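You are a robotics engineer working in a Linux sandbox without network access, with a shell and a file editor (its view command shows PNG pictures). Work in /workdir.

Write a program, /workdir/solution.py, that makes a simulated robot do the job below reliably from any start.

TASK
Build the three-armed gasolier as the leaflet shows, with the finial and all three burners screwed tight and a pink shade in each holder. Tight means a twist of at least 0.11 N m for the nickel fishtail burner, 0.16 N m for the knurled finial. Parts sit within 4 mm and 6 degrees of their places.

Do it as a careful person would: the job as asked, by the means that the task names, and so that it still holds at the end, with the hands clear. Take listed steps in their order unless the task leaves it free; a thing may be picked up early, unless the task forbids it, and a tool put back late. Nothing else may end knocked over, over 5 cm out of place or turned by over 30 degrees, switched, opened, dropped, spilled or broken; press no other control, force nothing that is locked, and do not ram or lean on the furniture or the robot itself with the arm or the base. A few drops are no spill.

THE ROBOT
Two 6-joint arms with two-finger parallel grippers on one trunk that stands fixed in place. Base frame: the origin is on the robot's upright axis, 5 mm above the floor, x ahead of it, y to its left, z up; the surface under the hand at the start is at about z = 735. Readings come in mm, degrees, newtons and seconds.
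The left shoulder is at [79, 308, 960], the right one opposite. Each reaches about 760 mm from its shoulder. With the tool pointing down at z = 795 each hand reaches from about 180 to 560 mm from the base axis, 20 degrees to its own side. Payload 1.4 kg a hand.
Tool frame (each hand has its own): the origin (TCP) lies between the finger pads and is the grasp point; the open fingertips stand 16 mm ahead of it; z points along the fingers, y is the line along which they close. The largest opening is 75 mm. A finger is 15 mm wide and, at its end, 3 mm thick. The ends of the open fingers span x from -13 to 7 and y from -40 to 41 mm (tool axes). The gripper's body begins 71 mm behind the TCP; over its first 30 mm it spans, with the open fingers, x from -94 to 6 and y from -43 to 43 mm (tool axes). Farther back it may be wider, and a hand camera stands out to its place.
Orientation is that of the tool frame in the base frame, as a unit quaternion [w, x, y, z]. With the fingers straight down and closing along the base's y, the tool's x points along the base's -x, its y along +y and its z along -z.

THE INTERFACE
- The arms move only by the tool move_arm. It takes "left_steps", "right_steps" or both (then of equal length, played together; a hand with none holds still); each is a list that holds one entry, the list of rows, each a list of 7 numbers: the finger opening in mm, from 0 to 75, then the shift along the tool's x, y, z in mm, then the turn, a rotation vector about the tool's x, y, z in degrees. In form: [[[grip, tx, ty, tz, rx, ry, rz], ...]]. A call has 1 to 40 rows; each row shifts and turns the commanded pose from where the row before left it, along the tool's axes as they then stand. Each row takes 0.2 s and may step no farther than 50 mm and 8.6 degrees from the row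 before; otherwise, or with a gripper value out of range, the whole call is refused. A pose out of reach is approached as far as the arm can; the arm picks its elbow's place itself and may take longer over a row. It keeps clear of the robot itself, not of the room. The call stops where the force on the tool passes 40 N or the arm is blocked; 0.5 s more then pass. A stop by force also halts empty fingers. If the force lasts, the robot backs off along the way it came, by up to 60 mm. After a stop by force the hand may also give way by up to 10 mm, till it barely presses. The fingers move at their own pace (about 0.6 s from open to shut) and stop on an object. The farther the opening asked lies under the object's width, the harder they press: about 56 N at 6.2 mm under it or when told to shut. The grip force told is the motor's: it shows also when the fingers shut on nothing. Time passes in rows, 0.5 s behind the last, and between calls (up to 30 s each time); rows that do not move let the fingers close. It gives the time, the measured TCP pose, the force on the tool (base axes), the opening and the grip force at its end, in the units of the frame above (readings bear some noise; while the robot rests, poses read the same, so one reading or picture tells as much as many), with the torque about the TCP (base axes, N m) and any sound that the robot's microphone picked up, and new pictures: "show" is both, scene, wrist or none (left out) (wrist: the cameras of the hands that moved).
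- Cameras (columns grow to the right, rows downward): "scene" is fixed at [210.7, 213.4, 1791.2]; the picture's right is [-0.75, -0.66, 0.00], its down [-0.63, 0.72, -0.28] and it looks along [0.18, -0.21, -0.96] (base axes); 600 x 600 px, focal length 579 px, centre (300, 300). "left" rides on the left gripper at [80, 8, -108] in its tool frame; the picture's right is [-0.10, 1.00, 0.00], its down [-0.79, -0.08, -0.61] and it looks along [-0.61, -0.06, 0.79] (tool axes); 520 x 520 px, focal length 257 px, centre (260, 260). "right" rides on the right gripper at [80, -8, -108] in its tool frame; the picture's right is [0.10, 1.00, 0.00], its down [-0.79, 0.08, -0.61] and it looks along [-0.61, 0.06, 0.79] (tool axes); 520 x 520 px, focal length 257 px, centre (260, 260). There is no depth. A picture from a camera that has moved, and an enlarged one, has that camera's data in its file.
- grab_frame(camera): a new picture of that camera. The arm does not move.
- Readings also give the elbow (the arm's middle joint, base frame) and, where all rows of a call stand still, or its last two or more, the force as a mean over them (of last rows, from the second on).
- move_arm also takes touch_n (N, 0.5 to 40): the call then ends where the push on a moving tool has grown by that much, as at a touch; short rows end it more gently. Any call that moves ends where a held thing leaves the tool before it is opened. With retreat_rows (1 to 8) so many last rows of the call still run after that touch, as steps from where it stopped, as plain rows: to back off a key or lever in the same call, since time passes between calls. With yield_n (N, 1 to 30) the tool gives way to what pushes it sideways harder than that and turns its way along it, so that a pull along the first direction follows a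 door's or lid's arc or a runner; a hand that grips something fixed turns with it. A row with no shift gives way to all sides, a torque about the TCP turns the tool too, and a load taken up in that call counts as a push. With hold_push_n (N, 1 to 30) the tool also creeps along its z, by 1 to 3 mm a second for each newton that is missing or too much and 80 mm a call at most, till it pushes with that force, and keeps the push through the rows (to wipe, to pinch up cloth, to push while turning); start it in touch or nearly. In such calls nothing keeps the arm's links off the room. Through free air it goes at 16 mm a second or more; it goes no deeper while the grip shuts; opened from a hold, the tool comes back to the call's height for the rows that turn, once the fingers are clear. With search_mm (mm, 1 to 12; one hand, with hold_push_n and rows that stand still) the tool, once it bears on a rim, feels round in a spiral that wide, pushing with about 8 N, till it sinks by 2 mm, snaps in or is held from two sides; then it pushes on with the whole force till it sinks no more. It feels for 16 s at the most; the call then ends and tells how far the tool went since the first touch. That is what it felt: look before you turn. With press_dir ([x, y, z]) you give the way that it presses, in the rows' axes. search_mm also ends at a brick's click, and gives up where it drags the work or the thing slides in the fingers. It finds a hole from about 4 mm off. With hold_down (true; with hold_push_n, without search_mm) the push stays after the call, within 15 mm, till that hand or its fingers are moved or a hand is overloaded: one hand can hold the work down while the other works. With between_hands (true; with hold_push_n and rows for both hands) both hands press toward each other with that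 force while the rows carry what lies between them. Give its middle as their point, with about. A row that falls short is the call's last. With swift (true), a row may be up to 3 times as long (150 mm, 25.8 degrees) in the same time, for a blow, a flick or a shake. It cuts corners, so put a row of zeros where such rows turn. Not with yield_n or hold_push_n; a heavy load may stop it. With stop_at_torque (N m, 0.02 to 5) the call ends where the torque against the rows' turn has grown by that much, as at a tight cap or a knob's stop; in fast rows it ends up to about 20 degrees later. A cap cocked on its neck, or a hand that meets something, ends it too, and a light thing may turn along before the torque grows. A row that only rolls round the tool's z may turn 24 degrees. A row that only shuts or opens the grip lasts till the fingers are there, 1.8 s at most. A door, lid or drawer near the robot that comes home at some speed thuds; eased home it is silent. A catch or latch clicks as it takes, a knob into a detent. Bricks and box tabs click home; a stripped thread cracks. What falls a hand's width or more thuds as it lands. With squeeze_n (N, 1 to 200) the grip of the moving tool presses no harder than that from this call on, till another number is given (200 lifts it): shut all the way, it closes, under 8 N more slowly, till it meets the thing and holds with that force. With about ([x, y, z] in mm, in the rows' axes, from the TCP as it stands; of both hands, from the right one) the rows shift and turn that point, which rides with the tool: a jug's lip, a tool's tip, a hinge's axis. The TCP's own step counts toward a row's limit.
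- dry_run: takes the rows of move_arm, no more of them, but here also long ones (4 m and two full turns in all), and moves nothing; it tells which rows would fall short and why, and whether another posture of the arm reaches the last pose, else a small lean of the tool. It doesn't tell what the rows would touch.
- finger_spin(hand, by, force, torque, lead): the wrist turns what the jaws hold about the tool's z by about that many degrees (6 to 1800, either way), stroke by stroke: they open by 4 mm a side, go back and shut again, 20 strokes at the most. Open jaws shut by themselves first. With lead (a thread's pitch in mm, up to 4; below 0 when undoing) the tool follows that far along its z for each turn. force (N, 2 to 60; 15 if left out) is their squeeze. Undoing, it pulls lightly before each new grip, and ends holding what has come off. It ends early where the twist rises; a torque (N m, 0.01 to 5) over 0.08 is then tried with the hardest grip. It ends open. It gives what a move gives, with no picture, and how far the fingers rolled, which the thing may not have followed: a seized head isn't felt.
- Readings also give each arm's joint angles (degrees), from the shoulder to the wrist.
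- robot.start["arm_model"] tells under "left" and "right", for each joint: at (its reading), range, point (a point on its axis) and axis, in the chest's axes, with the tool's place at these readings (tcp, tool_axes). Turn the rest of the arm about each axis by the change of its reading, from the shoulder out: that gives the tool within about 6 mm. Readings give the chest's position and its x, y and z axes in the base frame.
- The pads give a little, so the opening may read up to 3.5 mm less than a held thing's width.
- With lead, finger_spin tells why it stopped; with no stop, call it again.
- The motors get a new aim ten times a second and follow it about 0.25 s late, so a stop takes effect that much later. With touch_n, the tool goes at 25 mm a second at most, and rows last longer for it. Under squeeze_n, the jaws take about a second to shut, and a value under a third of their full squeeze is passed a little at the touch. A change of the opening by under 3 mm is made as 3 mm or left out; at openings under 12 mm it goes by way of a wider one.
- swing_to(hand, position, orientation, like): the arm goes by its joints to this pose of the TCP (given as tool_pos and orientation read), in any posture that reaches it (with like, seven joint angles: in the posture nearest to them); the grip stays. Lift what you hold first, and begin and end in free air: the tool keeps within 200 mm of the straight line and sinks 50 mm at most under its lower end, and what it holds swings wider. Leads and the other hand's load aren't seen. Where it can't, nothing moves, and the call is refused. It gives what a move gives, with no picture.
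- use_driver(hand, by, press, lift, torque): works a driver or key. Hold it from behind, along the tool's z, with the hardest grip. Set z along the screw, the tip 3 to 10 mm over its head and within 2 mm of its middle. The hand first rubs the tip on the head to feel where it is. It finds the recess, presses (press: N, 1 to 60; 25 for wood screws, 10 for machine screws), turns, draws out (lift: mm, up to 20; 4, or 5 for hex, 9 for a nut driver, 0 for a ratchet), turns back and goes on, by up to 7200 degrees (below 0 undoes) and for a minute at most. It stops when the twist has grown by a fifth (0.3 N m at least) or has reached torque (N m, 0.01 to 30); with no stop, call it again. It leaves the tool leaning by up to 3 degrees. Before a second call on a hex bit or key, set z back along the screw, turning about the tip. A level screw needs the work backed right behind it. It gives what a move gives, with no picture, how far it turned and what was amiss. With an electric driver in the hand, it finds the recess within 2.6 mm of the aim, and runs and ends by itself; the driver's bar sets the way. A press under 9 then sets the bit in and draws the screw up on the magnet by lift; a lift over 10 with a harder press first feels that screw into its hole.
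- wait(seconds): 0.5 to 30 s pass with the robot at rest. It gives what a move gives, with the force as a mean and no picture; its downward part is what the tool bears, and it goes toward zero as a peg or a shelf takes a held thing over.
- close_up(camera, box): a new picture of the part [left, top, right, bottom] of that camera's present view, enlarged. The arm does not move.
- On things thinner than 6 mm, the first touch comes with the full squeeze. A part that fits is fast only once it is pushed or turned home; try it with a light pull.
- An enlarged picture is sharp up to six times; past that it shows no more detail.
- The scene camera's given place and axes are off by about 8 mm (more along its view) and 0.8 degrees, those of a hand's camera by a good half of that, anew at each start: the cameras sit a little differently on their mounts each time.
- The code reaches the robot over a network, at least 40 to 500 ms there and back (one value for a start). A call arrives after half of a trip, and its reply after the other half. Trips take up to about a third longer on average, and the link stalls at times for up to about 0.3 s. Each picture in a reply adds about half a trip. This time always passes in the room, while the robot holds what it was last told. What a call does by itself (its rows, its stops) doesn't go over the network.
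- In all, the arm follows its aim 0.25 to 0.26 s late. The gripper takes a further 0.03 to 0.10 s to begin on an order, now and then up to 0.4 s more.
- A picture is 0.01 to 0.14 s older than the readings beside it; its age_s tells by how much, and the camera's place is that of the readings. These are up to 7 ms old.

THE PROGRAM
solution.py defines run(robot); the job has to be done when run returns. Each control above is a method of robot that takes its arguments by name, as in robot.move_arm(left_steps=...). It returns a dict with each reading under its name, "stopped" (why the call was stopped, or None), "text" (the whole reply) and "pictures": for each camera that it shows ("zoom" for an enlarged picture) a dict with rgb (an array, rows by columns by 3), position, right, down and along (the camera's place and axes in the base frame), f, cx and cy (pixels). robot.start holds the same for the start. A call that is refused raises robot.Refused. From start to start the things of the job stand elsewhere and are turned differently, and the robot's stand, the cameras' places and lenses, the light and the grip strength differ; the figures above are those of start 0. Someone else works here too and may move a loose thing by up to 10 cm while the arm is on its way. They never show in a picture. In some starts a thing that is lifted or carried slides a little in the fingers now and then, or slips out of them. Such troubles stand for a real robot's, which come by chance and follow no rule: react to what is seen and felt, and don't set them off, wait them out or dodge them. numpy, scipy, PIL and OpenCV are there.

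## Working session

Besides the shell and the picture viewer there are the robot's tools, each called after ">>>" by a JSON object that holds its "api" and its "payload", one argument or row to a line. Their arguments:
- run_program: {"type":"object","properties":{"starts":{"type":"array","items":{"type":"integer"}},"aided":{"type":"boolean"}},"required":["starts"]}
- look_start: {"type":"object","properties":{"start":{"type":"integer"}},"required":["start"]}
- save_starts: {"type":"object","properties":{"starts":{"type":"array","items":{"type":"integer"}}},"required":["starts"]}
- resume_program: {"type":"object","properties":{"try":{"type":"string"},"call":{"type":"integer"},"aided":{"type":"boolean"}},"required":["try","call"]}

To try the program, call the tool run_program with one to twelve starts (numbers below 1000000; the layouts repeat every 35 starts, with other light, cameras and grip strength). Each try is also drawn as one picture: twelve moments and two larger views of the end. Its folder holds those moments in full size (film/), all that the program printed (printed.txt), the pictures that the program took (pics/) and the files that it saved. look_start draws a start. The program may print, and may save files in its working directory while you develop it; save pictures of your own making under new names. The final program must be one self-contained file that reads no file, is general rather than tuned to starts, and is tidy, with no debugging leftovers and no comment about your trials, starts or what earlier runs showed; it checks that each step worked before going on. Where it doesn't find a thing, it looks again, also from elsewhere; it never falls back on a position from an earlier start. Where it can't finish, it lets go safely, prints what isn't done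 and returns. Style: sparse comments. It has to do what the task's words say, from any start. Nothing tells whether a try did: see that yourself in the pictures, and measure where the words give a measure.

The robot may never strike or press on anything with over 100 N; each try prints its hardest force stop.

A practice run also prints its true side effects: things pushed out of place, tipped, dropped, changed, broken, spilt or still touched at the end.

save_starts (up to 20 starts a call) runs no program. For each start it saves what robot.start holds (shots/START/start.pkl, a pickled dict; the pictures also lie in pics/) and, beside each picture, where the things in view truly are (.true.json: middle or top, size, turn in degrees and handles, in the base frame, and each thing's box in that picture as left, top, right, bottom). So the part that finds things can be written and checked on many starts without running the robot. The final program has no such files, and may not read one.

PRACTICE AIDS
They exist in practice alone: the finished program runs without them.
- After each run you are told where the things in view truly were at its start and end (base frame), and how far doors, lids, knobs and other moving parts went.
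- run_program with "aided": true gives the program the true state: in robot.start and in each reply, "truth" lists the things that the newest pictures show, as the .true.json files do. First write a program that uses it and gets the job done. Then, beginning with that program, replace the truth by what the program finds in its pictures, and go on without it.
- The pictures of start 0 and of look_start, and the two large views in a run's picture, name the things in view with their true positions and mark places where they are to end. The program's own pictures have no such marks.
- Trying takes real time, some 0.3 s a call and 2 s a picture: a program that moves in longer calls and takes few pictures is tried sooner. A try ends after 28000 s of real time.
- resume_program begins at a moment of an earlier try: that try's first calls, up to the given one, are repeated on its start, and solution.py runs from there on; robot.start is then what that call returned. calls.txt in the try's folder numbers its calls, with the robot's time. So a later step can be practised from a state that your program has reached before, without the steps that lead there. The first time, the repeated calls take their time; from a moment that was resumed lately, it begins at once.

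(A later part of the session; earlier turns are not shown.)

View /workdir/tmp/m.png

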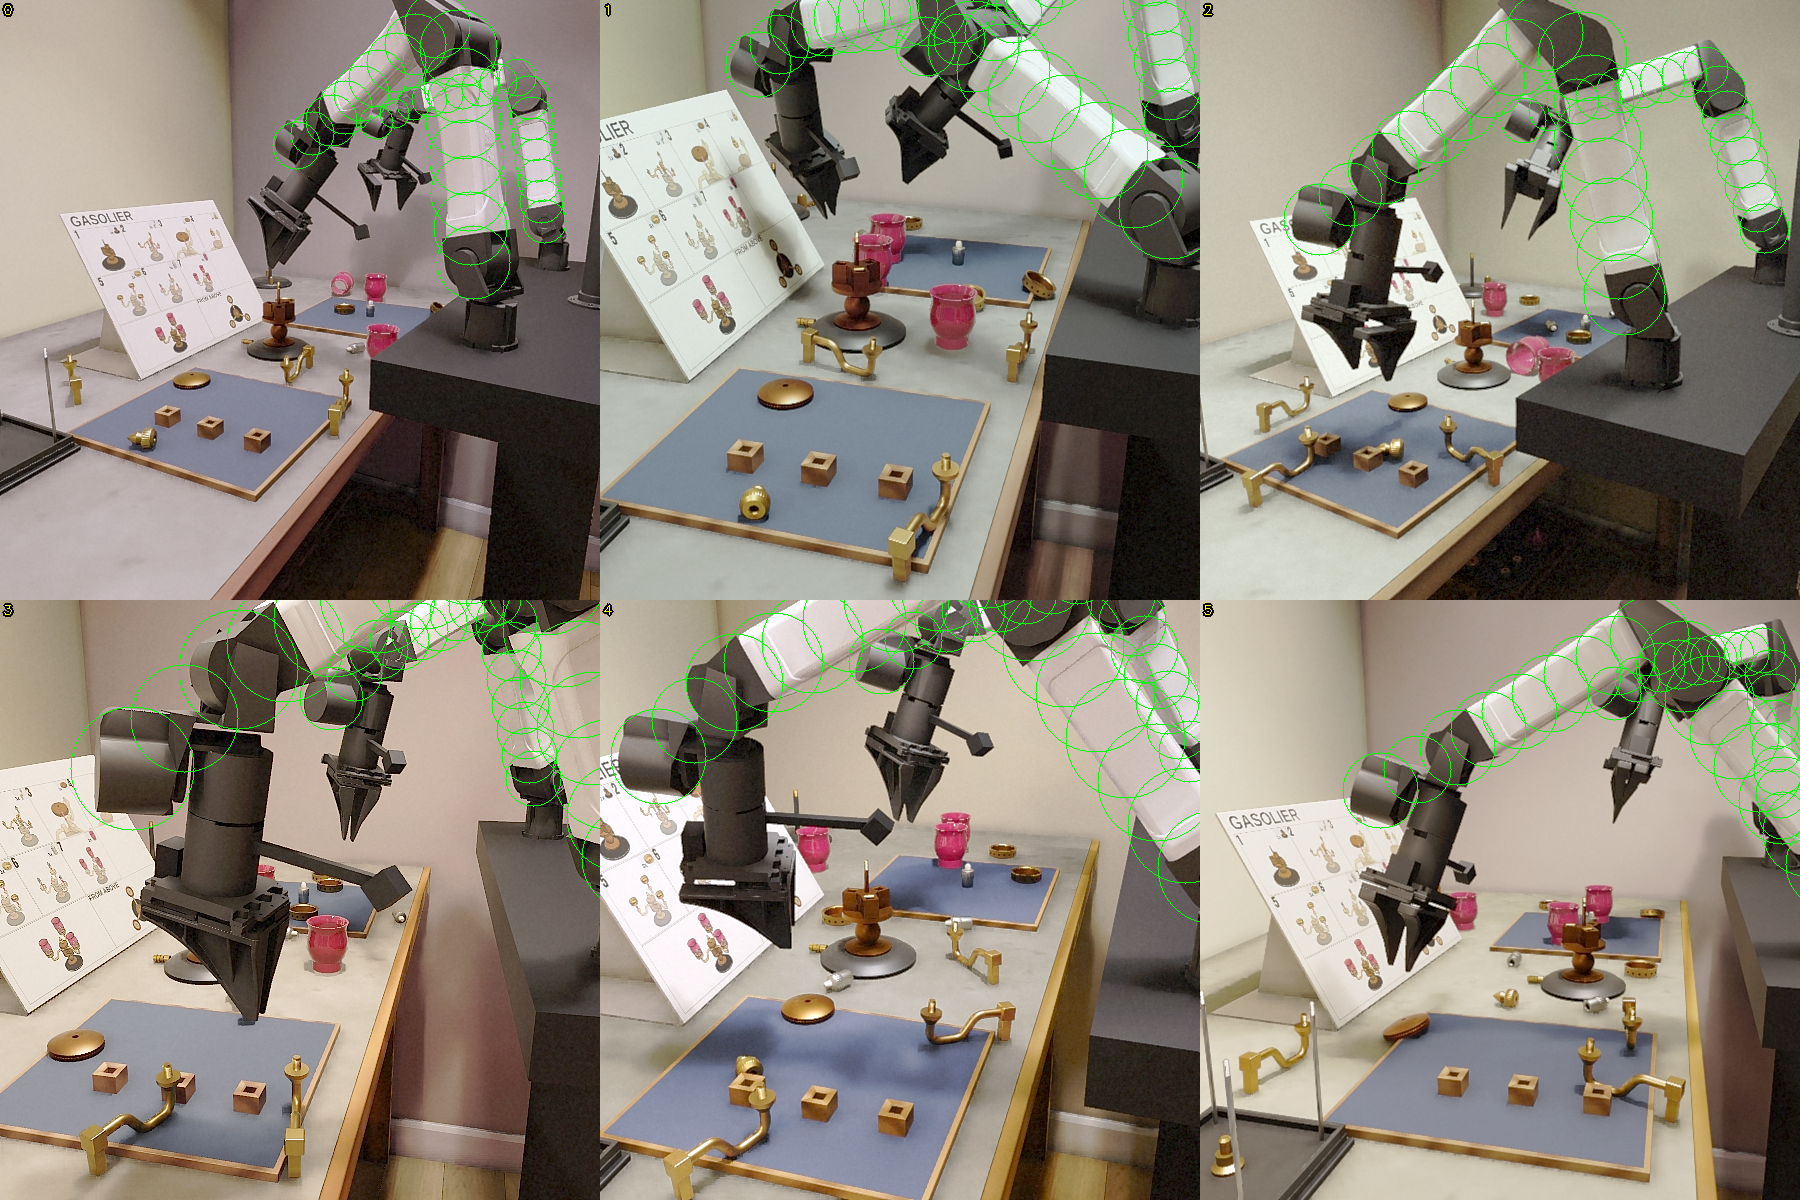

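```bash
cd /workdir && ls -la . src runs | head -120
```

```text
.:
total 140
drwxr-xr-x  8 agent agent  4096 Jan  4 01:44 .
drwxr-xr-x 22 root  root   4096 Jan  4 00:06 ..
-rw-r--r--  1 agent agent  3273 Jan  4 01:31 errfit.py
-rw-r--r--  1 agent agent  2697 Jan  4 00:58 errfit2.py
-rw-r--r--  1 agent agent  2282 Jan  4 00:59 errfit3.py
-rw-r--r--  1 agent agent   467 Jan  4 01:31 errfit4.py
-rw-r--r--  1 agent agent  4954 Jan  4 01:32 fitfinger.py
-rw-r--r--  1 agent agent  1353 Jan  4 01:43 fitleaf.py
-rw-r--r--  1 agent agent  2536 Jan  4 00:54 fitpar.py
-rw-r--r--  1 agent agent  4251 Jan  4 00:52 fitrun.py
-rw-r--r--  1 agent agent  1626 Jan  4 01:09 fr.py
-rw-r--r--  1 agent agent   783 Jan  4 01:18 fr2.py
-rw-r--r--  1 agent agent   526 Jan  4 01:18 fr3.py
-rw-r--r--  1 agent agent   772 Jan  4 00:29 mont.py
-rw-r--r--  1 agent agent  7920 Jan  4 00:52 off.py
-rw-r--r--  1 agent agent  2098 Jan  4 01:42 par.json
drwxr-xr-x  2 agent agent  4096 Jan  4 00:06 pics
drwxr-xr-x 31 agent agent  4096 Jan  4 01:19 runs
drwxr-xr-x 41 agent agent  4096 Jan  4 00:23 shots
-rw-r--r--  1 agent agent   517 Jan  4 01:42 showbig.py
-rw-r--r--  1 agent agent  1017 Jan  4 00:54 showfit.py
-rw-r--r--  1 agent agent   850 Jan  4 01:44 showrob.py
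-rw-r--r--  1 agent agent 22829 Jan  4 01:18 solution.py
drwxr-xr-x  2 agent agent  4096 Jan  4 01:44 src
drwxr-xr-x  3 agent agent  4096 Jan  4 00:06 start0
drwxr-xr-x  2 agent agent  4096 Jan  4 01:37 tmp

runs:
total 156
drwxr-xr-x 31 agent agent  4096 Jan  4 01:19 .
drwxr-xr-x  8 agent agent  4096 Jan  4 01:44 ..
drwxr-xr-x  4 agent agent  4096 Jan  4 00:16 003_start0
drwxr-xr-x  4 agent agent  4096 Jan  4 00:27 005_start0
drwxr-xr-x  4 agent agent  4096 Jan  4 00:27 005_start2
drwxr-xr-x  4 agent agent  4096 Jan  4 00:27 005_start4
drwxr-xr-x  4 agent agent  4096 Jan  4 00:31 006_start10
drwxr-xr-x  4 agent agent  4096 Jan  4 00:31 006_start31
drwxr-xr-x  4 agent agent  4096 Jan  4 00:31 006_start5
drwxr-xr-x  4 agent agent  4096 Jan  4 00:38 007_start2
drwxr-xr-x  4 agent agent 12288 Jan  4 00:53 008_start35
drwxr-xr-x  4 agent agent 12288 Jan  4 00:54 008_start38
drwxr-xr-x  4 agent agent 12288 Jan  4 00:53 008_start40
drwxr-xr-x  4 agent agent 12288 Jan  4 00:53 008_start45
drwxr-xr-x  4 agent agent  4096 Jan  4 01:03 009_start0
drwxr-xr-x  4 agent agent  4096 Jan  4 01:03 009_start3
drwxr-xr-x  4 agent agent  4096 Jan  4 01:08 010_start0
drwxr-xr-x  4 agent agent  4096 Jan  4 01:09 010_start3
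drwxr-xr-x  4 agent agent  4096 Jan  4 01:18 011_start0
drwxr-xr-x  4 agent agent  4096 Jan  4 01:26 012_start106
drwxr-xr-x  4 agent agent  4096 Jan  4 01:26 012_start107
drwxr-xr-x  4 agent agent  4096 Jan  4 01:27 012_start109
drwxr-xr-x  4 agent agent  4096 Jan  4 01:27 012_start111
drwxr-xr-x  4 agent agent  4096 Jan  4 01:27 012_start112
drwxr-xr-x  4 agent agent  4096 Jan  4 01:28 012_start113
drwxr-xr-x  4 agent agent  4096 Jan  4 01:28 012_start114
drwxr-xr-x  4 agent agent  4096 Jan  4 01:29 012_start116
drwxr-xr-x  4 agent agent  4096 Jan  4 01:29 012_start117
drwxr-xr-x  4 agent agent  4096 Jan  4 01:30 012_start118
drwxr-xr-x  4 agent agent  4096 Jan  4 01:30 012_start125
drwxr-xr-x  4 agent agent  4096 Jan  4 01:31 012_start136

src:
total 64
drwxr-xr-x 2 agent agent 4096 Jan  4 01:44 .
drwxr-xr-x 8 agent agent 4096 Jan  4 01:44 ..
-rw-r--r-- 1 agent agent 3089 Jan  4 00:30 dev0.py
-rw-r--r-- 1 agent agent 1241 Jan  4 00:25 e1.py
-rw-r--r-- 1 agent agent  432 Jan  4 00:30 e2.py
-rw-r--r-- 1 agent agent 1331 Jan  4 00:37 e3.py
-rw-r--r-- 1 agent agent 3887 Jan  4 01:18 e4.py
-rw-r--r-- 1 agent agent 1475 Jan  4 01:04 e5.py
-rw-r--r-- 1 agent agent 1484 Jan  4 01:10 e6.py
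-rw-r--r-- 1 agent agent 4032 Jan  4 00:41 kin.py
-rw-r--r-- 1 agent agent 5371 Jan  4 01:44 parts.py
-rw-r--r-- 1 agent agent 3342 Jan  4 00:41 parts0.py
-rw-r--r-- 1 agent agent 8425 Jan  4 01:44 shapes.py
```

```bash
cd /workdir && cat src/kin.py src/shapes.py
```

```text
import numpy as np
from scipy.spatial.transform import Rotation

HANDS = ('left', 'right')
SIDE = {'left': 1.0, 'right': -1.0}
UP = np.array([0.0, 0.0, 1.0])
Q_LOW = np.array([-148.0, -88.0, 2.0, -88.0, 2.0, -118.0])
Q_HIGH = np.array([148.0, 118.0, 175.0, 88.0, 178.0, 118.0])
UPPER_ARM, FOREARM, WRIST_LINK, FOREARM_BEND = 264.0, 252.25, 74.0, 13.76
WRIST_IN_TOOL = np.array([-44.0, 0.0, -166.3])


def unit(v):
    v = np.asarray(v, float)
    return v / (np.linalg.norm(v, axis=-1, keepdims=True) + 1e-12)


def rot(vec_deg):
    return Rotation.from_rotvec(np.radians(vec_deg)).as_matrix()


def rotvec(R):
    return np.degrees(Rotation.from_matrix(R).as_rotvec())


def pose(R=None, p=(0, 0, 0)):
    T = np.eye(4)
    if R is not None:
        T[:3, :3] = R
    T[:3, 3] = p
    return T


def inv(T):
    return pose(T[:3, :3].T, -T[:3, :3].T @ T[:3, 3])


def apply(T, points):
    points = np.asarray(points, float)
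    if T.ndim == 2:
        return points @ T[:3, :3].T + T[:3, 3]
    return points @ T[:, :3, :3].transpose(0, 2, 1) + T[:, None, :3, 3]


def wrap(a):
    return (a + 180.0) % 360.0 - 180.0


def tool_rotation(heading, pitch=0.0, lean=0.0):
    """Fingers down, body toward heading; pitch swings the fingertips toward heading."""
    return rot([0, 0, heading]) @ rot([lean, 0, 0]) @ rot([0, -pitch, 0]) @ np.diag([-1.0, 1.0, -1.0])


def arm_frames(hand, q):
    """Joint points, joint axes and the tool's pose, for one set of joint angles or many."""
    s = SIDE[hand]
    q = np.moveaxis(np.radians(q), -1, 0)[..., None]
    out = np.cos(q[0]) * [1, 0, 0] - s * np.sin(q[0]) * [0, 1, 0]
    side = out[..., [1, 0, 2]] * [-1, 1, 0]
    link = lambda angle: out * np.sin(angle) + UP * np.cos(angle)
    base = [60.0, 300.0 * s, 960.0] + 0 * out
    shoulder = base + 20.0 * out
    elbow = shoulder + UPPER_ARM * link(q[1])
    knuckle = elbow + FOREARM * link(q[1] + q[2] - np.radians(FOREARM_BEND))
    down, ahead = link(q[1] + q[2] + q[3]), link(q[1] + q[2] + q[3] - np.pi / 2)
    wrist = knuckle + WRIST_LINK * down
    b, c = s * (q[4] - np.pi / 2), -s * q[5]
    z, y = down * np.cos(b) + side * np.sin(b), side * np.cos(b) - down * np.sin(b)
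    T = np.zeros(out.shape[:-1] + (4, 4))
    T[..., :3, :3] = np.stack([y * np.sin(c) - ahead * np.cos(c), y * np.cos(c) + ahead * np.sin(c), z], -1)
    T[..., :3, 3], T[..., 3, 3] = wrist - T[..., :3, :3] @ WRIST_IN_TOOL, 1.0
    points = np.stack([base, shoulder, elbow, knuckle, wrist, wrist], -2)
    return points, np.stack([0 * out - s * UP, side, side, side, s * ahead, -s * z], -2), T


def joints_for(hand, T):
    """Joint angles (elbow up) for one tool pose or many, and the degrees left to the nearest limit."""
    s = SIDE[hand]
    R, deg = T[..., :3, :3], np.degrees
    w = T[..., :3, 3] + R @ WRIST_IN_TOOL - [60.0, 300.0 * s, 960.0]
    a = np.arctan2(w[..., 1], w[..., 0])
    ca, sa = np.cos(a), np.sin(a)
    outward = R[..., 0, :] * ca[..., None] + R[..., 1, :] * sa[..., None]
    across = R[..., 1, 2] * ca - R[..., 0, 2] * sa
    pitch = np.arctan2(outward[..., 2], R[..., 2, 2]) % (2 * np.pi)
    ahead = R[..., 2, :] * np.sin(pitch)[..., None] - outward * np.cos(pitch)[..., None]
    roll = np.arctan2(ahead[..., 1], -ahead[..., 0])
    radius = np.hypot(w[..., 0], w[..., 1])
    r = radius - 20.0 - WRIST_LINK * np.sin(pitch)
    h = w[..., 2] - WRIST_LINK * np.cos(pitch)
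    cos_bend = (r * r + h * h - UPPER_ARM ** 2 - FOREARM ** 2) / (2 * UPPER_ARM * FOREARM)
    bend = np.arccos(np.clip(cos_bend, -1, 1))
    q1 = deg(np.arctan2(r, h) - np.arctan2(FOREARM * np.sin(bend), UPPER_ARM + FOREARM * np.cos(bend)))
    q2 = deg(bend) + FOREARM_BEND
    q = np.stack([-s * deg(a), q1, q2, wrap(deg(pitch) - q1 - q2),
                  90 + s * deg(np.arcsin(np.clip(across, -1, 1))), -s * deg(roll)], -1)
    margin = np.minimum(q - Q_LOW, Q_HIGH - q).min(-1)
    margin = np.minimum(margin, np.where(cos_bend < 1, (deg(bend) - 12) / 2, -6 - 100 * (cos_bend - 1)))
    return q, np.minimum(margin, (radius - 60) / 5)
import cv2
from scipy.spatial import ConvexHull


def along(a, b, spacing):
    a, b = np.asarray(a, float), np.asarray(b, float)
    n = int(round(np.linalg.norm(b - a) / spacing))
    return a + (b - a) * (np.arange(n)[:, None] + 0.5) / max(n, 1)


class FlatField:
    """Signed distance to a polygon, or distance to a line, as a table."""
    CELL = 0.125

    def __init__(self, points, filled):
        self.low = points.min(0) - 12
        self.size = ((points.max(0) + 12 - self.low) / self.CELL).astype(int)
        image = np.ones(self.size[::-1], np.uint8)
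        line = [np.round((points - self.low) / self.CELL * 16).astype(np.int32)]
        if filled:
            cv2.fillPoly(image, line, 0, shift=4)
        else:
            cv2.polylines(image, line, False, 0, shift=4)
        self.table = (cv2.distanceTransform(image, cv2.DIST_L2, 0)
                      - cv2.distanceTransform(1 - image, cv2.DIST_L2, 0) + 1.0 - image) * self.CELL

    def __call__(self, a, b):
        a, b = (a - self.low[0]) / self.CELL, (b - self.low[1]) / self.CELL
        i, j = np.clip(a, 0, self.size[0] - 1), np.clip(b, 0, self.size[1] - 1)
        return self.table[(j + 0.5).astype(int), (i + 0.5).astype(int)] + self.CELL * np.hypot(a - i, b - j)


class Solid:
    """Creases are rows of: point, tangent, the two faces' normals, sharp, convex."""
    creases = np.zeros((0, 14))

    def edges(self, eye):
        c = self.creases
        sight = unit(eye - c[:, :3])
        a, b = (sight * c[:, 6:9]).sum(1), (sight * c[:, 9:12]).sum(1)
        outline = (a * b < 0) & (c[:, 13] > 0)
        keep = outline | ((c[:, 12] > 0) & (a > 0.05) & (b > 0.05))
        return np.column_stack([c[:, :6], unit(c[:, 6:9] + c[:, 9:12]), outline])[keep]


class Lathe(Solid):
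    """A profile of (radius, height) pairs, running outward and up the outside, turned about the upright."""

    def __init__(self, profile, x=0.0, spacing=1.2):
        self.profile = p = np.array(profile, float).reshape(-1, 2)
        self.centre = np.array([x, 0.0, 0.0])
        self.field = FlatField(np.where(p[:, :1] > 0, p, p - [6, 0]), True)
        way = unit(np.roll(p, -1, 0) - p)
        normal = way[:, ::-1] * [1, -1]
        creases, flanks = [], []
        for i, (r, z) in enumerate(p):
            after = p[(i + 1) % len(p)]
            if normal[i, 0] > 0.05:
                flanks += [[*s, *normal[i]] for s in along(p[i], after, spacing)]
            if r > 0:
                n = int(2 * np.pi * r / (spacing * max(1.0, r / 12) ** 0.6))
                a = np.arange(n) * 2 * np.pi / n
                out = np.column_stack([np.cos(a), np.sin(a), 0 * a])
                turn = way[i - 1, 0] * way[i, 1] - way[i - 1, 1] * way[i, 0]
                creases.append(np.column_stack(
                    [self.centre + r * out + z * UP, np.cross(UP, out)]
                    + [normal[k, 0] * out + normal[k, 1] * UP for k in (i - 1, i)]
                    + [np.full(n, way[i - 1] @ way[i] < 0.84), np.full(n, turn > 0)]))
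        self.creases, self.flanks = np.vstack(creases), np.array(flanks)
        self.corners = self.creases[:, :3]

    def distance(self, x):
        return self.field(np.hypot(x[..., 0] - self.centre[0], x[..., 1]), x[..., 2])

    def edges(self, eye):
        e = eye - self.centre
        r, z, nr, nz = self.flanks.T
        cos = (nr * r + nz * (z - e[2])) / (nr * np.hypot(e[0], e[1]) + 1e-9)
        seen = np.abs(cos) < 0.999
        r, z, nr, nz = np.tile(self.flanks[seen], (2, 1)).T[..., None]
        a = np.arctan2(e[1], e[0]) + np.r_[np.arccos(cos[seen]), -np.arccos(cos[seen])]
        out = np.column_stack([np.cos(a), np.sin(a), 0 * a])
        flanks = np.column_stack([self.centre + r * out + z * UP, nr * UP - nz * out, nr * out + nz * UP, 1 + 0 * a])
        return np.vstack([super().edges(eye), flanks])


class Hull(Solid):
    """The convex hull of some points; hollow makes it a recess in the shape's other solids."""

    def __init__(self, points, spacing=1.2, hollow=False):
        self.corners, self.hollow = np.array(points, float), hollow
        hull = ConvexHull(self.corners)
        self.planes = np.unique(hull.equations.round(5), axis=0)
        normals, creases = hull.equations[:, :3] * (-1 if hollow else 1), []
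        for i, others in enumerate(hull.neighbors):
            for j in others[others > i]:
                if normals[i] @ normals[j] < 0.9999:
                    a, b = self.corners[np.intersect1d(hull.simplices[i], hull.simplices[j])]
                    pair = [UP if hollow and normals[k, 2] < -0.99 else normals[k] for k in (i, j)]
                    convex = not hollow or min(normals[i, 2], normals[j, 2]) < -0.99
                    creases += [[*s, *unit(b - a), *pair[0], *pair[1], pair[0] @ pair[1] < 0.84, convex]
                                for s in along(a, b, spacing)]
        self.creases = np.array(creases).reshape(-1, 14)

    def distance(self, x):
        return (self.planes[:, :3] @ x.reshape(-1, 3).T + self.planes[:, 3:]).max(0).reshape(x.shape[:-1])


class Tube(Solid):
    """A round tube along a line of (x, z) pairs."""

    def __init__(self, line, radius):
        line, self.radius = np.array(line, float).reshape(-1, 2), radius
        self.field = FlatField(line, False)
        self.middle = np.insert(np.vstack([along(a, b, 1.5) for a, b in zip(line, line[1:])]), 1, 0, 1)
        self.way = unit(np.gradient(self.middle, axis=0))
        self.corners = np.vstack([self.middle + radius * d for d in np.vstack([np.eye(3), -np.eye(3)])])

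    def distance(self, x):
        return np.hypot(self.field(x[..., 0], x[..., 2]), x[..., 1]) - self.radius

    def edges(self, eye):
        out = np.cross(self.way, unit(eye - self.middle))
        keep = np.linalg.norm(out, axis=1) > 0.3
        return np.vstack([np.column_stack([self.middle + self.radius * n, self.way, n, keep])[keep]
                          for n in (unit(out), -unit(out))])


def slab(*levels, T=np.eye(4)):
    """Corners of rectangles given as (half x, half y, z)."""
    return apply(T, [(i * x, j * y, z) for x, y, z in levels for i in (-1, 1) for j in (-1, 1)])


class Shape:
    def __init__(self, solids):
        self.solids = [s for s in solids if not getattr(s, 'hollow', False)]
        self.hollows = [s for s in solids if s not in self.solids]
        corners = np.vstack([s.corners for s in self.solids])
        self.corners = corners[ConvexHull(corners).vertices]
        self.low, self.high = corners.min(0), corners.max(0)
        self.middle = (self.low + self.high) / 2
        self.radius = np.linalg.norm(corners - self.middle, axis=1).max()

    def distance(self, x):
        d = np.min([s.distance(x) for s in self.solids], 0)
        for s in self.hollows:
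            d = np.maximum(d, -np.minimum(s.distance(x), s.distance(x - UP)))
        return d

    def edges(self, eye):
        """Rows of point, tangent, outward normal and whether it is an outline, as seen from eye."""
        e = np.vstack([s.edges(eye) for s in self.solids + self.hollows])
        return e[self.distance(e[:, :3] + 0.5 * e[:, 6:9]) > 0.1]

    def hit(self, start, way, length):
        """How far each ray runs before it meets the shape; inf where it does not."""
        start = np.broadcast_to(start, way.shape)
        a, b = (self.low - start) / (way + 1e-12), (self.high - start) / (way + 1e-12)
        t, end = np.maximum(np.minimum(a, b).max(1), 0), np.minimum(np.maximum(a, b).min(1), length)
        found, live = np.full(len(way), np.inf), np.flatnonzero(t < end)
        while len(live):
            steps = t[live, None] + 0.6 * np.arange(1 if len(live) > 2000 else 5)
            d = self.distance(start[live, None] + steps[..., None] * way[live, None])
            met = d.min(1) < 0
            found[live[met]] = t[live[met]]
            t[live] = steps[:, -1] + np.maximum(0.9 * d[:, -1], 0.6)
            live = live[~met & (t[live] < end[live])]
        return found

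    def skin(self, spacing):
        """Points spread over the surface."""
        axes = [np.arange(a - 1, b + 2, 2.0) for a, b in zip(self.low, self.high)]
        x = np.stack(np.meshgrid(*axes), -1).reshape(-1, 3)
        x = np.vstack([self.corners] + [s.creases[:, :3] for s in self.solids] + [x])
        x = x[np.abs(self.distance(x) + 0.6) < 1.05]
        return x[np.unique(np.round(x / spacing), axis=0, return_index=True)[1]]
```

```bash
cd /workdir && cat src/parts.py src/dev0.py src/e4.py
```

```text
# ---- The parts and the gripper, in mm. Each part has its origin at the middle of its underside.

SOCKET_OUT, SOCKET_FLOOR, SOCKET_TOP, ROD_TOP = 20.0, 67.1, 91.1, 133.6
STUD_OUT, STUD_FLOOR, STUD_TOP, BLOCK_TOP = 84.65, 42.2, 55.1, 38.7
HOLDER_FLOOR, COVER_TOP, BOARD_TOP = 3.3, 14.9, 9.0
SOCKETS = [pose(rot([0, 0, a])) @ pose(None, (SOCKET_OUT, 0, SOCKET_FLOOR)) for a in (0, 120, 240)]
COUNT = {'stand': 1, 'arm': 3, 'cover': 1, 'finial': 1, 'holder': 3, 'burner': 3, 'shade': 3}


def stand_solids():
    solids = [Lathe([0, 0, 62.2, 0, 62, 4.7, 51.1, 12.3, 30, 15, 30.1, 17.8, 16, 22, 11, 25, 15, 30.6, 16.8, 37.5,
                     15.2, 44.6, 10.5, 50.9, 23.5, 59, 31.8, 60.9, 31.9, 67, 12.3, 67, 12.5, 91, 2.75, 91.1,
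                     2.7, 132.2, 1.7, ROD_TOP, 0, ROD_TOP], spacing=1.5),
              Hull(slab((18, 5, 4), (18, 5, 15), T=pose(None, (64, 0, 0))), np.inf)]
    depth = SOCKET_TOP - SOCKET_FLOOR
    for T in SOCKETS:
        solids += [Hull(slab((9.5, 9.5, 0), (9.5, 9.5, depth), T=T), 1.5),
                   Hull(slab((6.3, 6.3, depth), (5.2, 5.2, depth - 1.4), T=T), 1.5, hollow=True),
                   Hull(slab((5.2, 5.2, 0), (5.2, 5.2, depth - 1.4), T=T), 1.5, hollow=True)]
    return solids


def board_solids():
    return [Hull(slab((145, 135, 0), (145, 135, BOARD_TOP - 0.4)), 8),
            Hull(slab((140.2, 130.2, 1), (140.2, 130.2, BOARD_TOP)), 8)]


SHAPES = {
    'stand': Shape(stand_solids()),
    'arm': Shape([
        Lathe([0, 29.5, 5.2, 30, 9, 35.9, 10.75, 38, 11.05, STUD_FLOOR, 3.85, 42.5, 3.9, 52.6, 2.95, STUD_TOP,
               0, STUD_TOP], STUD_OUT),
        Hull(slab((7.27, 7.27, 24), (7.27, 7.27, BLOCK_TOP))),
        Hull(slab((4.2, 4.2, 0), (4.97, 4.97, 0.7), (4.97, 4.97, 25))),
        Tube([7, 31.4, 28, 31.55, 33.1, 30.05, 37.1, 26.55, 46.6, 12.55, 50.5, 9.3, 55.6, 7.75, 72.8, 7.9,
              78.8, 9.6, 83.3, 14.25, 84.8, 19.85, 84.8, 30], 4.35)]),
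    'cover': Shape([Lathe([3.2, 0, 28.8, 0, 29, 8.65, 20.9, 12.3, 10.4, 14.3, 3.15, COVER_TOP])]),
    'finial': Shape([Lathe([0, 10, 3.2, 10, 3.2, 1.1, 4.35, 0, 8.95, 0, 12.05, 3, 12.05, 13.1, 5.8, 16, 5.05, 17.5,
                            7.65, 22.65, 5.7, 27.55, 1.4, 34.05, 0, 34.05], spacing=1.0)]),
    'holder': Shape([Lathe([5.05, 0, 23.2, 0, 24.25, 2.5, 25.2, 12.9, 25.6, 15.25, 22.9, 15.35, 21.6, 13.2,
                            21.65, HOLDER_FLOOR, 4.25, HOLDER_FLOOR])]),
    'burner': Shape([Lathe([0, 10, 4.1, 10, 4.2, 1.15, 5.35, 0, 8.9, 0, 9.05, 11.8, 9.9, 16.3, 9.85, 24.8, 9.55, 27,
                            4.5, 29.1, 4.05, 35, 2.55, 37.05, 0, 37.05], spacing=1.0)]),
    'shade': Shape([Lathe([18.6, 0, 20.05, 0, 21.05, 0.95, 21.05, 14, 25.4, 20.9, 28.6, 32.6, 28.5, 44.4, 26.15, 55.3,
                           26.55, 63, 29.05, 68.2, 26.55, 68.2, 24.1, 62.2, 23.7, 54.9, 25.7, 43, 25.7, 32, 22.5, 20.5,
                           18.55, 13.9])]),
    'board': Shape(board_solids()),
    'rack': Shape(board_solids() + [Hull(slab((12.1, 12.1, 8), (12.1, 12.1, 27.2), T=pose(None, (x, 50, 0))), 2.5)
                                    for x in (-95, -25, 45)]),
    'leaflet': Shape([Hull([(x + d, y, z) for x, z in ((0, 0), (148, 265)) for y in (-210, 210) for d in (0, 3)], 8),
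                      Hull([(x, y, z) for x, z in ((3, 0), (193, 0), (120, 205)) for y in (-200, 200)], np.inf)]),
}

# Sections of a finger: z, then its span in x, then its span in y from the gripping face.
FINGER_SECTIONS = [(15.5, -5.5, 5.8, 0.05, 2.9), (-9.6, -28, 6.2, 0.6, 7), (-26, -48, 6.9, 1.2, 12.7),
                   (-41, -69, 7.4, 1, 18.8), (-46, -94, 7.4, 1, 20.7), (-60, -94, 7.4, 1, 24)]


def finger_shape(side):
    rings = [[(x, side * y, s[0]) for x in s[1:3] for y in s[3:]] for s in FINGER_SECTIONS]
    return Shape([Hull(a + b, 1.0 if i < 3 else 6.0) for i, (a, b) in enumerate(zip(rings, rings[1:]))])


def camera_mount(hand):
    s = SIDE[hand]
    return pose(rot([0, 0, 5.7 * s]) @ rot([0, -37.6, 0]) @ rot([0, 0, 90]), (80, 8 * s, -108))


def palm_shape(hand):
    y = 8 * SIDE[hand]
    return Shape([Hull(slab((51, 44, -56), (51, 44, -77), T=pose(None, (-44, 0, 0))), 6),
                  Lathe([0, -197, 30, -197, 30, -75, 0, -75], -44, 6),
                  Hull(slab((11, 14, -75), (11, 14, -104), T=pose(None, (-84, 0, 0))), 6),
                  Hull(slab((11, 11, -21), (11, 11, 1), T=camera_mount(hand)), 6),
                  Hull([(x, y * (x > 0) + a, b - 117) for x in (-16, 80) for a in (-4, 4) for b in (-4, 4)], 6)])


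FINGERS = {side: finger_shape(side) for side in (1, -1)}
PALMS = {hand: palm_shape(hand) for hand in HANDS}
PLATE = Shape([Hull(slab((150, 440, 800), (150, 440, 859), T=pose(None, (13, 0, 0))), np.inf)])


def link_balls(hand, points, axes):
    """Centres and radii of balls that cover an arm, from its joint points and axes."""
    _, shoulder, elbow, knuckle, wrist, _ = np.moveaxis(points, -2, 0)
    ahead = SIDE[hand] * axes[..., 4, :]
    balls = [(shoulder + (elbow - shoulder) * t, 48) for t in np.linspace(0, 1, 7)]
    balls += [(elbow + (knuckle - elbow) * t + np.cross(axes[..., 1, :], unit(knuckle - elbow)) * -45 * (1 - t), 42)
              for t in np.linspace(0.1, 1, 7)]
    balls += [(wrist + 68 * ahead, 43), ((wrist + knuckle) / 2 + 35 * ahead, 38)]
    return np.stack([b[0] for b in balls], -2), np.array([b[1] for b in balls], float)
import time, pickle, os
np.set_printoptions(precision=2, suppress=True, linewidth=200)
class Rig:
    def __init__(s, robot):
        s.r=robot; s.state=dict(robot.start); s.log=[]; s.n=0
        s.cmd={h:s.read(h) for h in HANDS}; s.grip={h:75.0 for h in HANDS}
        s.keep('start',robot.start,{})
    def keep(s,name,r,kw):
        e={k:v for k,v in s.state.items() if k not in('pictures','arm_model')}
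        e['call']=name; e['n']=s.n; e['kw']=kw; e['cmd']={h:s.cmd[h].copy() for h in HANDS}
        e['pictures']={c:{k:v for k,v in p.items() if k!='rgb'} for c,p in (r.get('pictures') or {}).items()}
        s.log.append(e)
    def call(s,name,**kw):
        r=getattr(s.r,name)(**kw); s.n+=1
        s.state.update({k:v for k,v in r.items() if v is None or not isinstance(v,str) or k in('text','stopped')}); s.keep(name,r,kw); return r
    def save(s): pickle.dump(s.log,open('log.pkl','wb'))
    def read(s,h):
        w,x,y,z=s.state[h+'_orientation']
        return pose(Rotation.from_quat([x,y,z,w]).as_matrix(),s.state[h+'_tool_pos'])
    def q(s,h): return np.delete(s.state[h+'_joint angles'],2)
    def rows(s,h,Ts,mm=40,deg=8):
        rows=[];poses=[];A=s.cmd[h]
        for B in Ts:
            rv=rotvec(B[:3,:3]@A[:3,:3].T); d=B[:3,3]-A[:3,3]
            n=int(max(1,np.ceil(np.linalg.norm(d)/mm),np.ceil(np.linalg.norm(rv)/deg))); P=A
            for i in range(1,n+1):
                Q=pose(rot(rv*i/n)@A[:3,:3],A[:3,3]+d*i/n); D=inv(P)@Q
                rows.append([float(s.grip[h]),*map(float,D[:3,3]),*map(float,rotvec(D[:3,:3]))]); poses.append(Q); P=Q
            A=B
        return rows,poses
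    def go(s,h,*Ts,mm=40,deg=8,**kw):
        rows,poses=s.rows(h,Ts,mm,deg)
        for i in range(0,len(rows),40):
            s.cmd[h]=poses[min(i+39,len(rows)-1)]
            r=s.call('move_arm',**{h+'_steps':[rows[i:i+40]]},**kw)
            if r['stopped']: print('STOP',r['stopped']); break
        return r
    def err(s,h):
        T=s.read(h); C=s.cmd[h]
        return f"dp{T[:3,3]-C[:3,3]} dr{rotvec(T[:3,:3]@C[:3,:3].T)} dq{s.q(h)-joints_for(h,C)[0]} F{s.state[h+'_wrist_force']} M{s.state[h+'_wrist_torque']} t{s.state['clock']}"
CAM={h:pose(np.array([[-0.0995*SIDE[h],0.995,0],[-0.788,-0.0788*SIDE[h],-0.6106],[-0.6076,-0.0608*SIDE[h],0.792]]).T,[80,8*SIDE[h],-108]) for h in HANDS}
import cv2
_lf=open('log.txt','w')
def log(*a): print(*a,file=_lf,flush=True)
def proj(p,X):
    d=np.asarray(X,float)-p['position']; z=d@p['along']
    return np.array([d@p['right']/z*p['f']+p['cx'],d@p['down']/z*p['f']+p['cy']]),z
def snap(g,cam,name,box=None):
    r=g.call('grab_frame',camera=cam) if box is None else g.call('close_up',camera=cam,box=[int(b) for b in box])
    p=list(r['pictures'].values())[0]; f=f'{g.n:04d}_{name}.png'; cv2.imwrite(f,p['rgb'][...,::-1]); g.log[-1]['file']=f; g.log[-1]['cam']=cam
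    return p
def zoom_at(g,cam,p,X,size,name):
    u,z=proj(p,X); W=p['rgb'].shape[0]; w=int(min(W,max(W/6,size*p['f']/z)))
    if z<0 or u.min()<0 or u.max()>W: return
    a=np.clip(np.round(u-w/2),0,W-w); return snap(g,cam,name,[*a,*(a+w)])
def run(robot):
    g=Rig(robot); rng=np.random.default_rng(int(abs(robot.start['pictures']['scene']['position'][0]*10)))
    tr={}
    def note():
        for t in g.state['truth']: tr[t['name'],tuple(np.round(np.array(t['centre'])/10))]=t
    note()
    for c in HANDS: snap(g,c,c); note()
    for c in HANDS:
        for b in ([0,0,260,260],[260,0,520,260]): snap(g,c,c,b); note()
    bs=[t for t in tr.values() if 'board' in t['name']]; b=bs[0]
    B=pose(rot([0,0,b['yaw']+90]),[*b['centre'][:2],b['foot_top_z'][0]])@pose(None,(0,-570*('arm' in b['name']),0)); Bi=inv(B); z0=B[2,3]
    parts=[t for t in tr.values() if 'board' not in t['name'] and 'leaf' not in t['name']]
    fing=[build('finger').skin(14),build('finger-').skin(14)]; body={h:body_shape(CAM[h]).skin(25) for h in HANDS}
    def cloud(h,Q):
        P,A,T=arm_frames(h,Q); pts=np.vstack([fing[0]+[0,37,0],fing[1]-[0,37,0],fing[0],body[h]])
        L=[P[:,2]*(1-a)+P[:,3]*a for a in np.linspace(0,1,7)]+[P[:,1]*(1-a)+P[:,2]*a for a in (.4,.7)]+[P[:,4]+SIDE[h]*A[:,4]*65]
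        return np.concatenate([apply(T,pts),np.stack(L,1)],1),np.r_[np.zeros(len(pts)),np.full(len(L),48)]
    def box(X,lo,hi): return np.linalg.norm(np.maximum(np.maximum(np.array(lo)-X,X-hi),0),axis=-1)
    from scipy.spatial import cKDTree
    def clear(h,Q):
        X,r=cloud(h,Q); Y=apply(Bi,X); d=np.minimum(Y[...,2]-25,Y[...,1]+367)
        d=np.minimum(d,box(Y,(90,700,0),(420,900,220))); d=np.minimum(d,box(Y,(300,-330,0),(480,-130,150)))
        d=np.minimum(d,np.max([(175-Y[...,0])*.82+Y[...,2]*.57,abs(Y[...,1]-285)-235,Y[...,2]-268],0))
        for t in parts:
            c=t['centre']; d=np.minimum(d,np.hypot(np.maximum(np.hypot(X[...,0]-c[0],X[...,1]-c[1])-min(55,max(t['size'])*.6),0),np.maximum(X[...,2]-t['foot_top_z'][1],0)))
        d=np.minimum(d,box(X,(-200,-450,800),(150,450,880))); d=np.minimum(d,np.hypot(X[...,0],X[...,1])-40)
        o='left' if h=='right' else 'right'; O,ro=cloud(o,g.q(o)[None])
        d=np.minimum(d,cKDTree(O[0][ro==0]).query(X,distance_upper_bound=200)[0]-15); d=np.minimum(d,cKDTree(O[0][ro>0]).query(X,distance_upper_bound=200)[0]-55)
        own=np.where(r==0,np.hypot(X[...,0]-60,X[...,1]-300*SIDE[h])-90,999)
        return np.minimum(d-r,own).min()
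    sp=robot.start['pictures']['scene']
    def scene_pics():
        snap(g,'scene','scene')
        for k in range(2): zoom_at(g,'scene',sp,np.array(parts[rng.integers(len(parts))]['centre'])+rng.normal(size=3)*30,rng.uniform(180,450),'scene')
    kinds=sorted({t['name'] for t in parts}); n=0; tries=0
    while n<NVIEW and tries<60000:
        tries+=1; h=HANDS[(n//2)%2] if tries%3000<2500 else HANDS[rng.integers(2)]
        k=kinds[rng.integers(len(kinds))]; c=[t for t in parts if t['name']==k]; t=c[rng.integers(len(c))]; c=np.array(t['centre'])
        if c[1]*SIDE[h]<-230: continue
        hd=np.degrees(np.arctan2(c[1]-300*SIDE[h],c[0]-60))
        R=rot([0,0,hd])@rot([0,-rng.uniform(0,25),0])@tool_rotation(rng.uniform(-110,110),rng.uniform(-40,40),rng.normal()*8)
        dist=rng.uniform(*[(170,230),(200,300),(280,430)][n%3]); ray=unit([rng.uniform(-.4,.4),rng.uniform(-.7,-.05),1])
        T=pose(R,c-R@apply(CAM[h],ray*dist)); q,m=joints_for(h,T)
        if m<4: continue
        if clear(h,q[None])<22: continue
        q0=joints_for(h,g.cmd[h])[0]; Q=np.linspace(q0,q,int(abs(q-q0).max()/5)+2)
        if clear(h,Q[1:])<min(22,clear(h,Q[:1])-1): continue
        g.grip[h]=float(rng.choice([75,75,60,50,35,20,10,0])); Ts=list(arm_frames(h,Q[1:])[2])
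        r=g.go(h,*Ts,Ts[-1],Ts[-1],mm=48,deg=8.4)
        if r['stopped']: g.cmd[h]=g.read(h)
        n+=1; p=snap(g,h,h); note()
        zoom_at(g,h,p,c,max(t['size'])*1.2+50,h)
        w=int(rng.uniform(200,330)); a=rng.integers(0,520-w); b=rng.integers(0,340-w); snap(g,h,h,[a,b,a+w,b+w])
        if n%8==0: scene_pics()
    log(n,tries)
    g.save()
NVIEW=40
```

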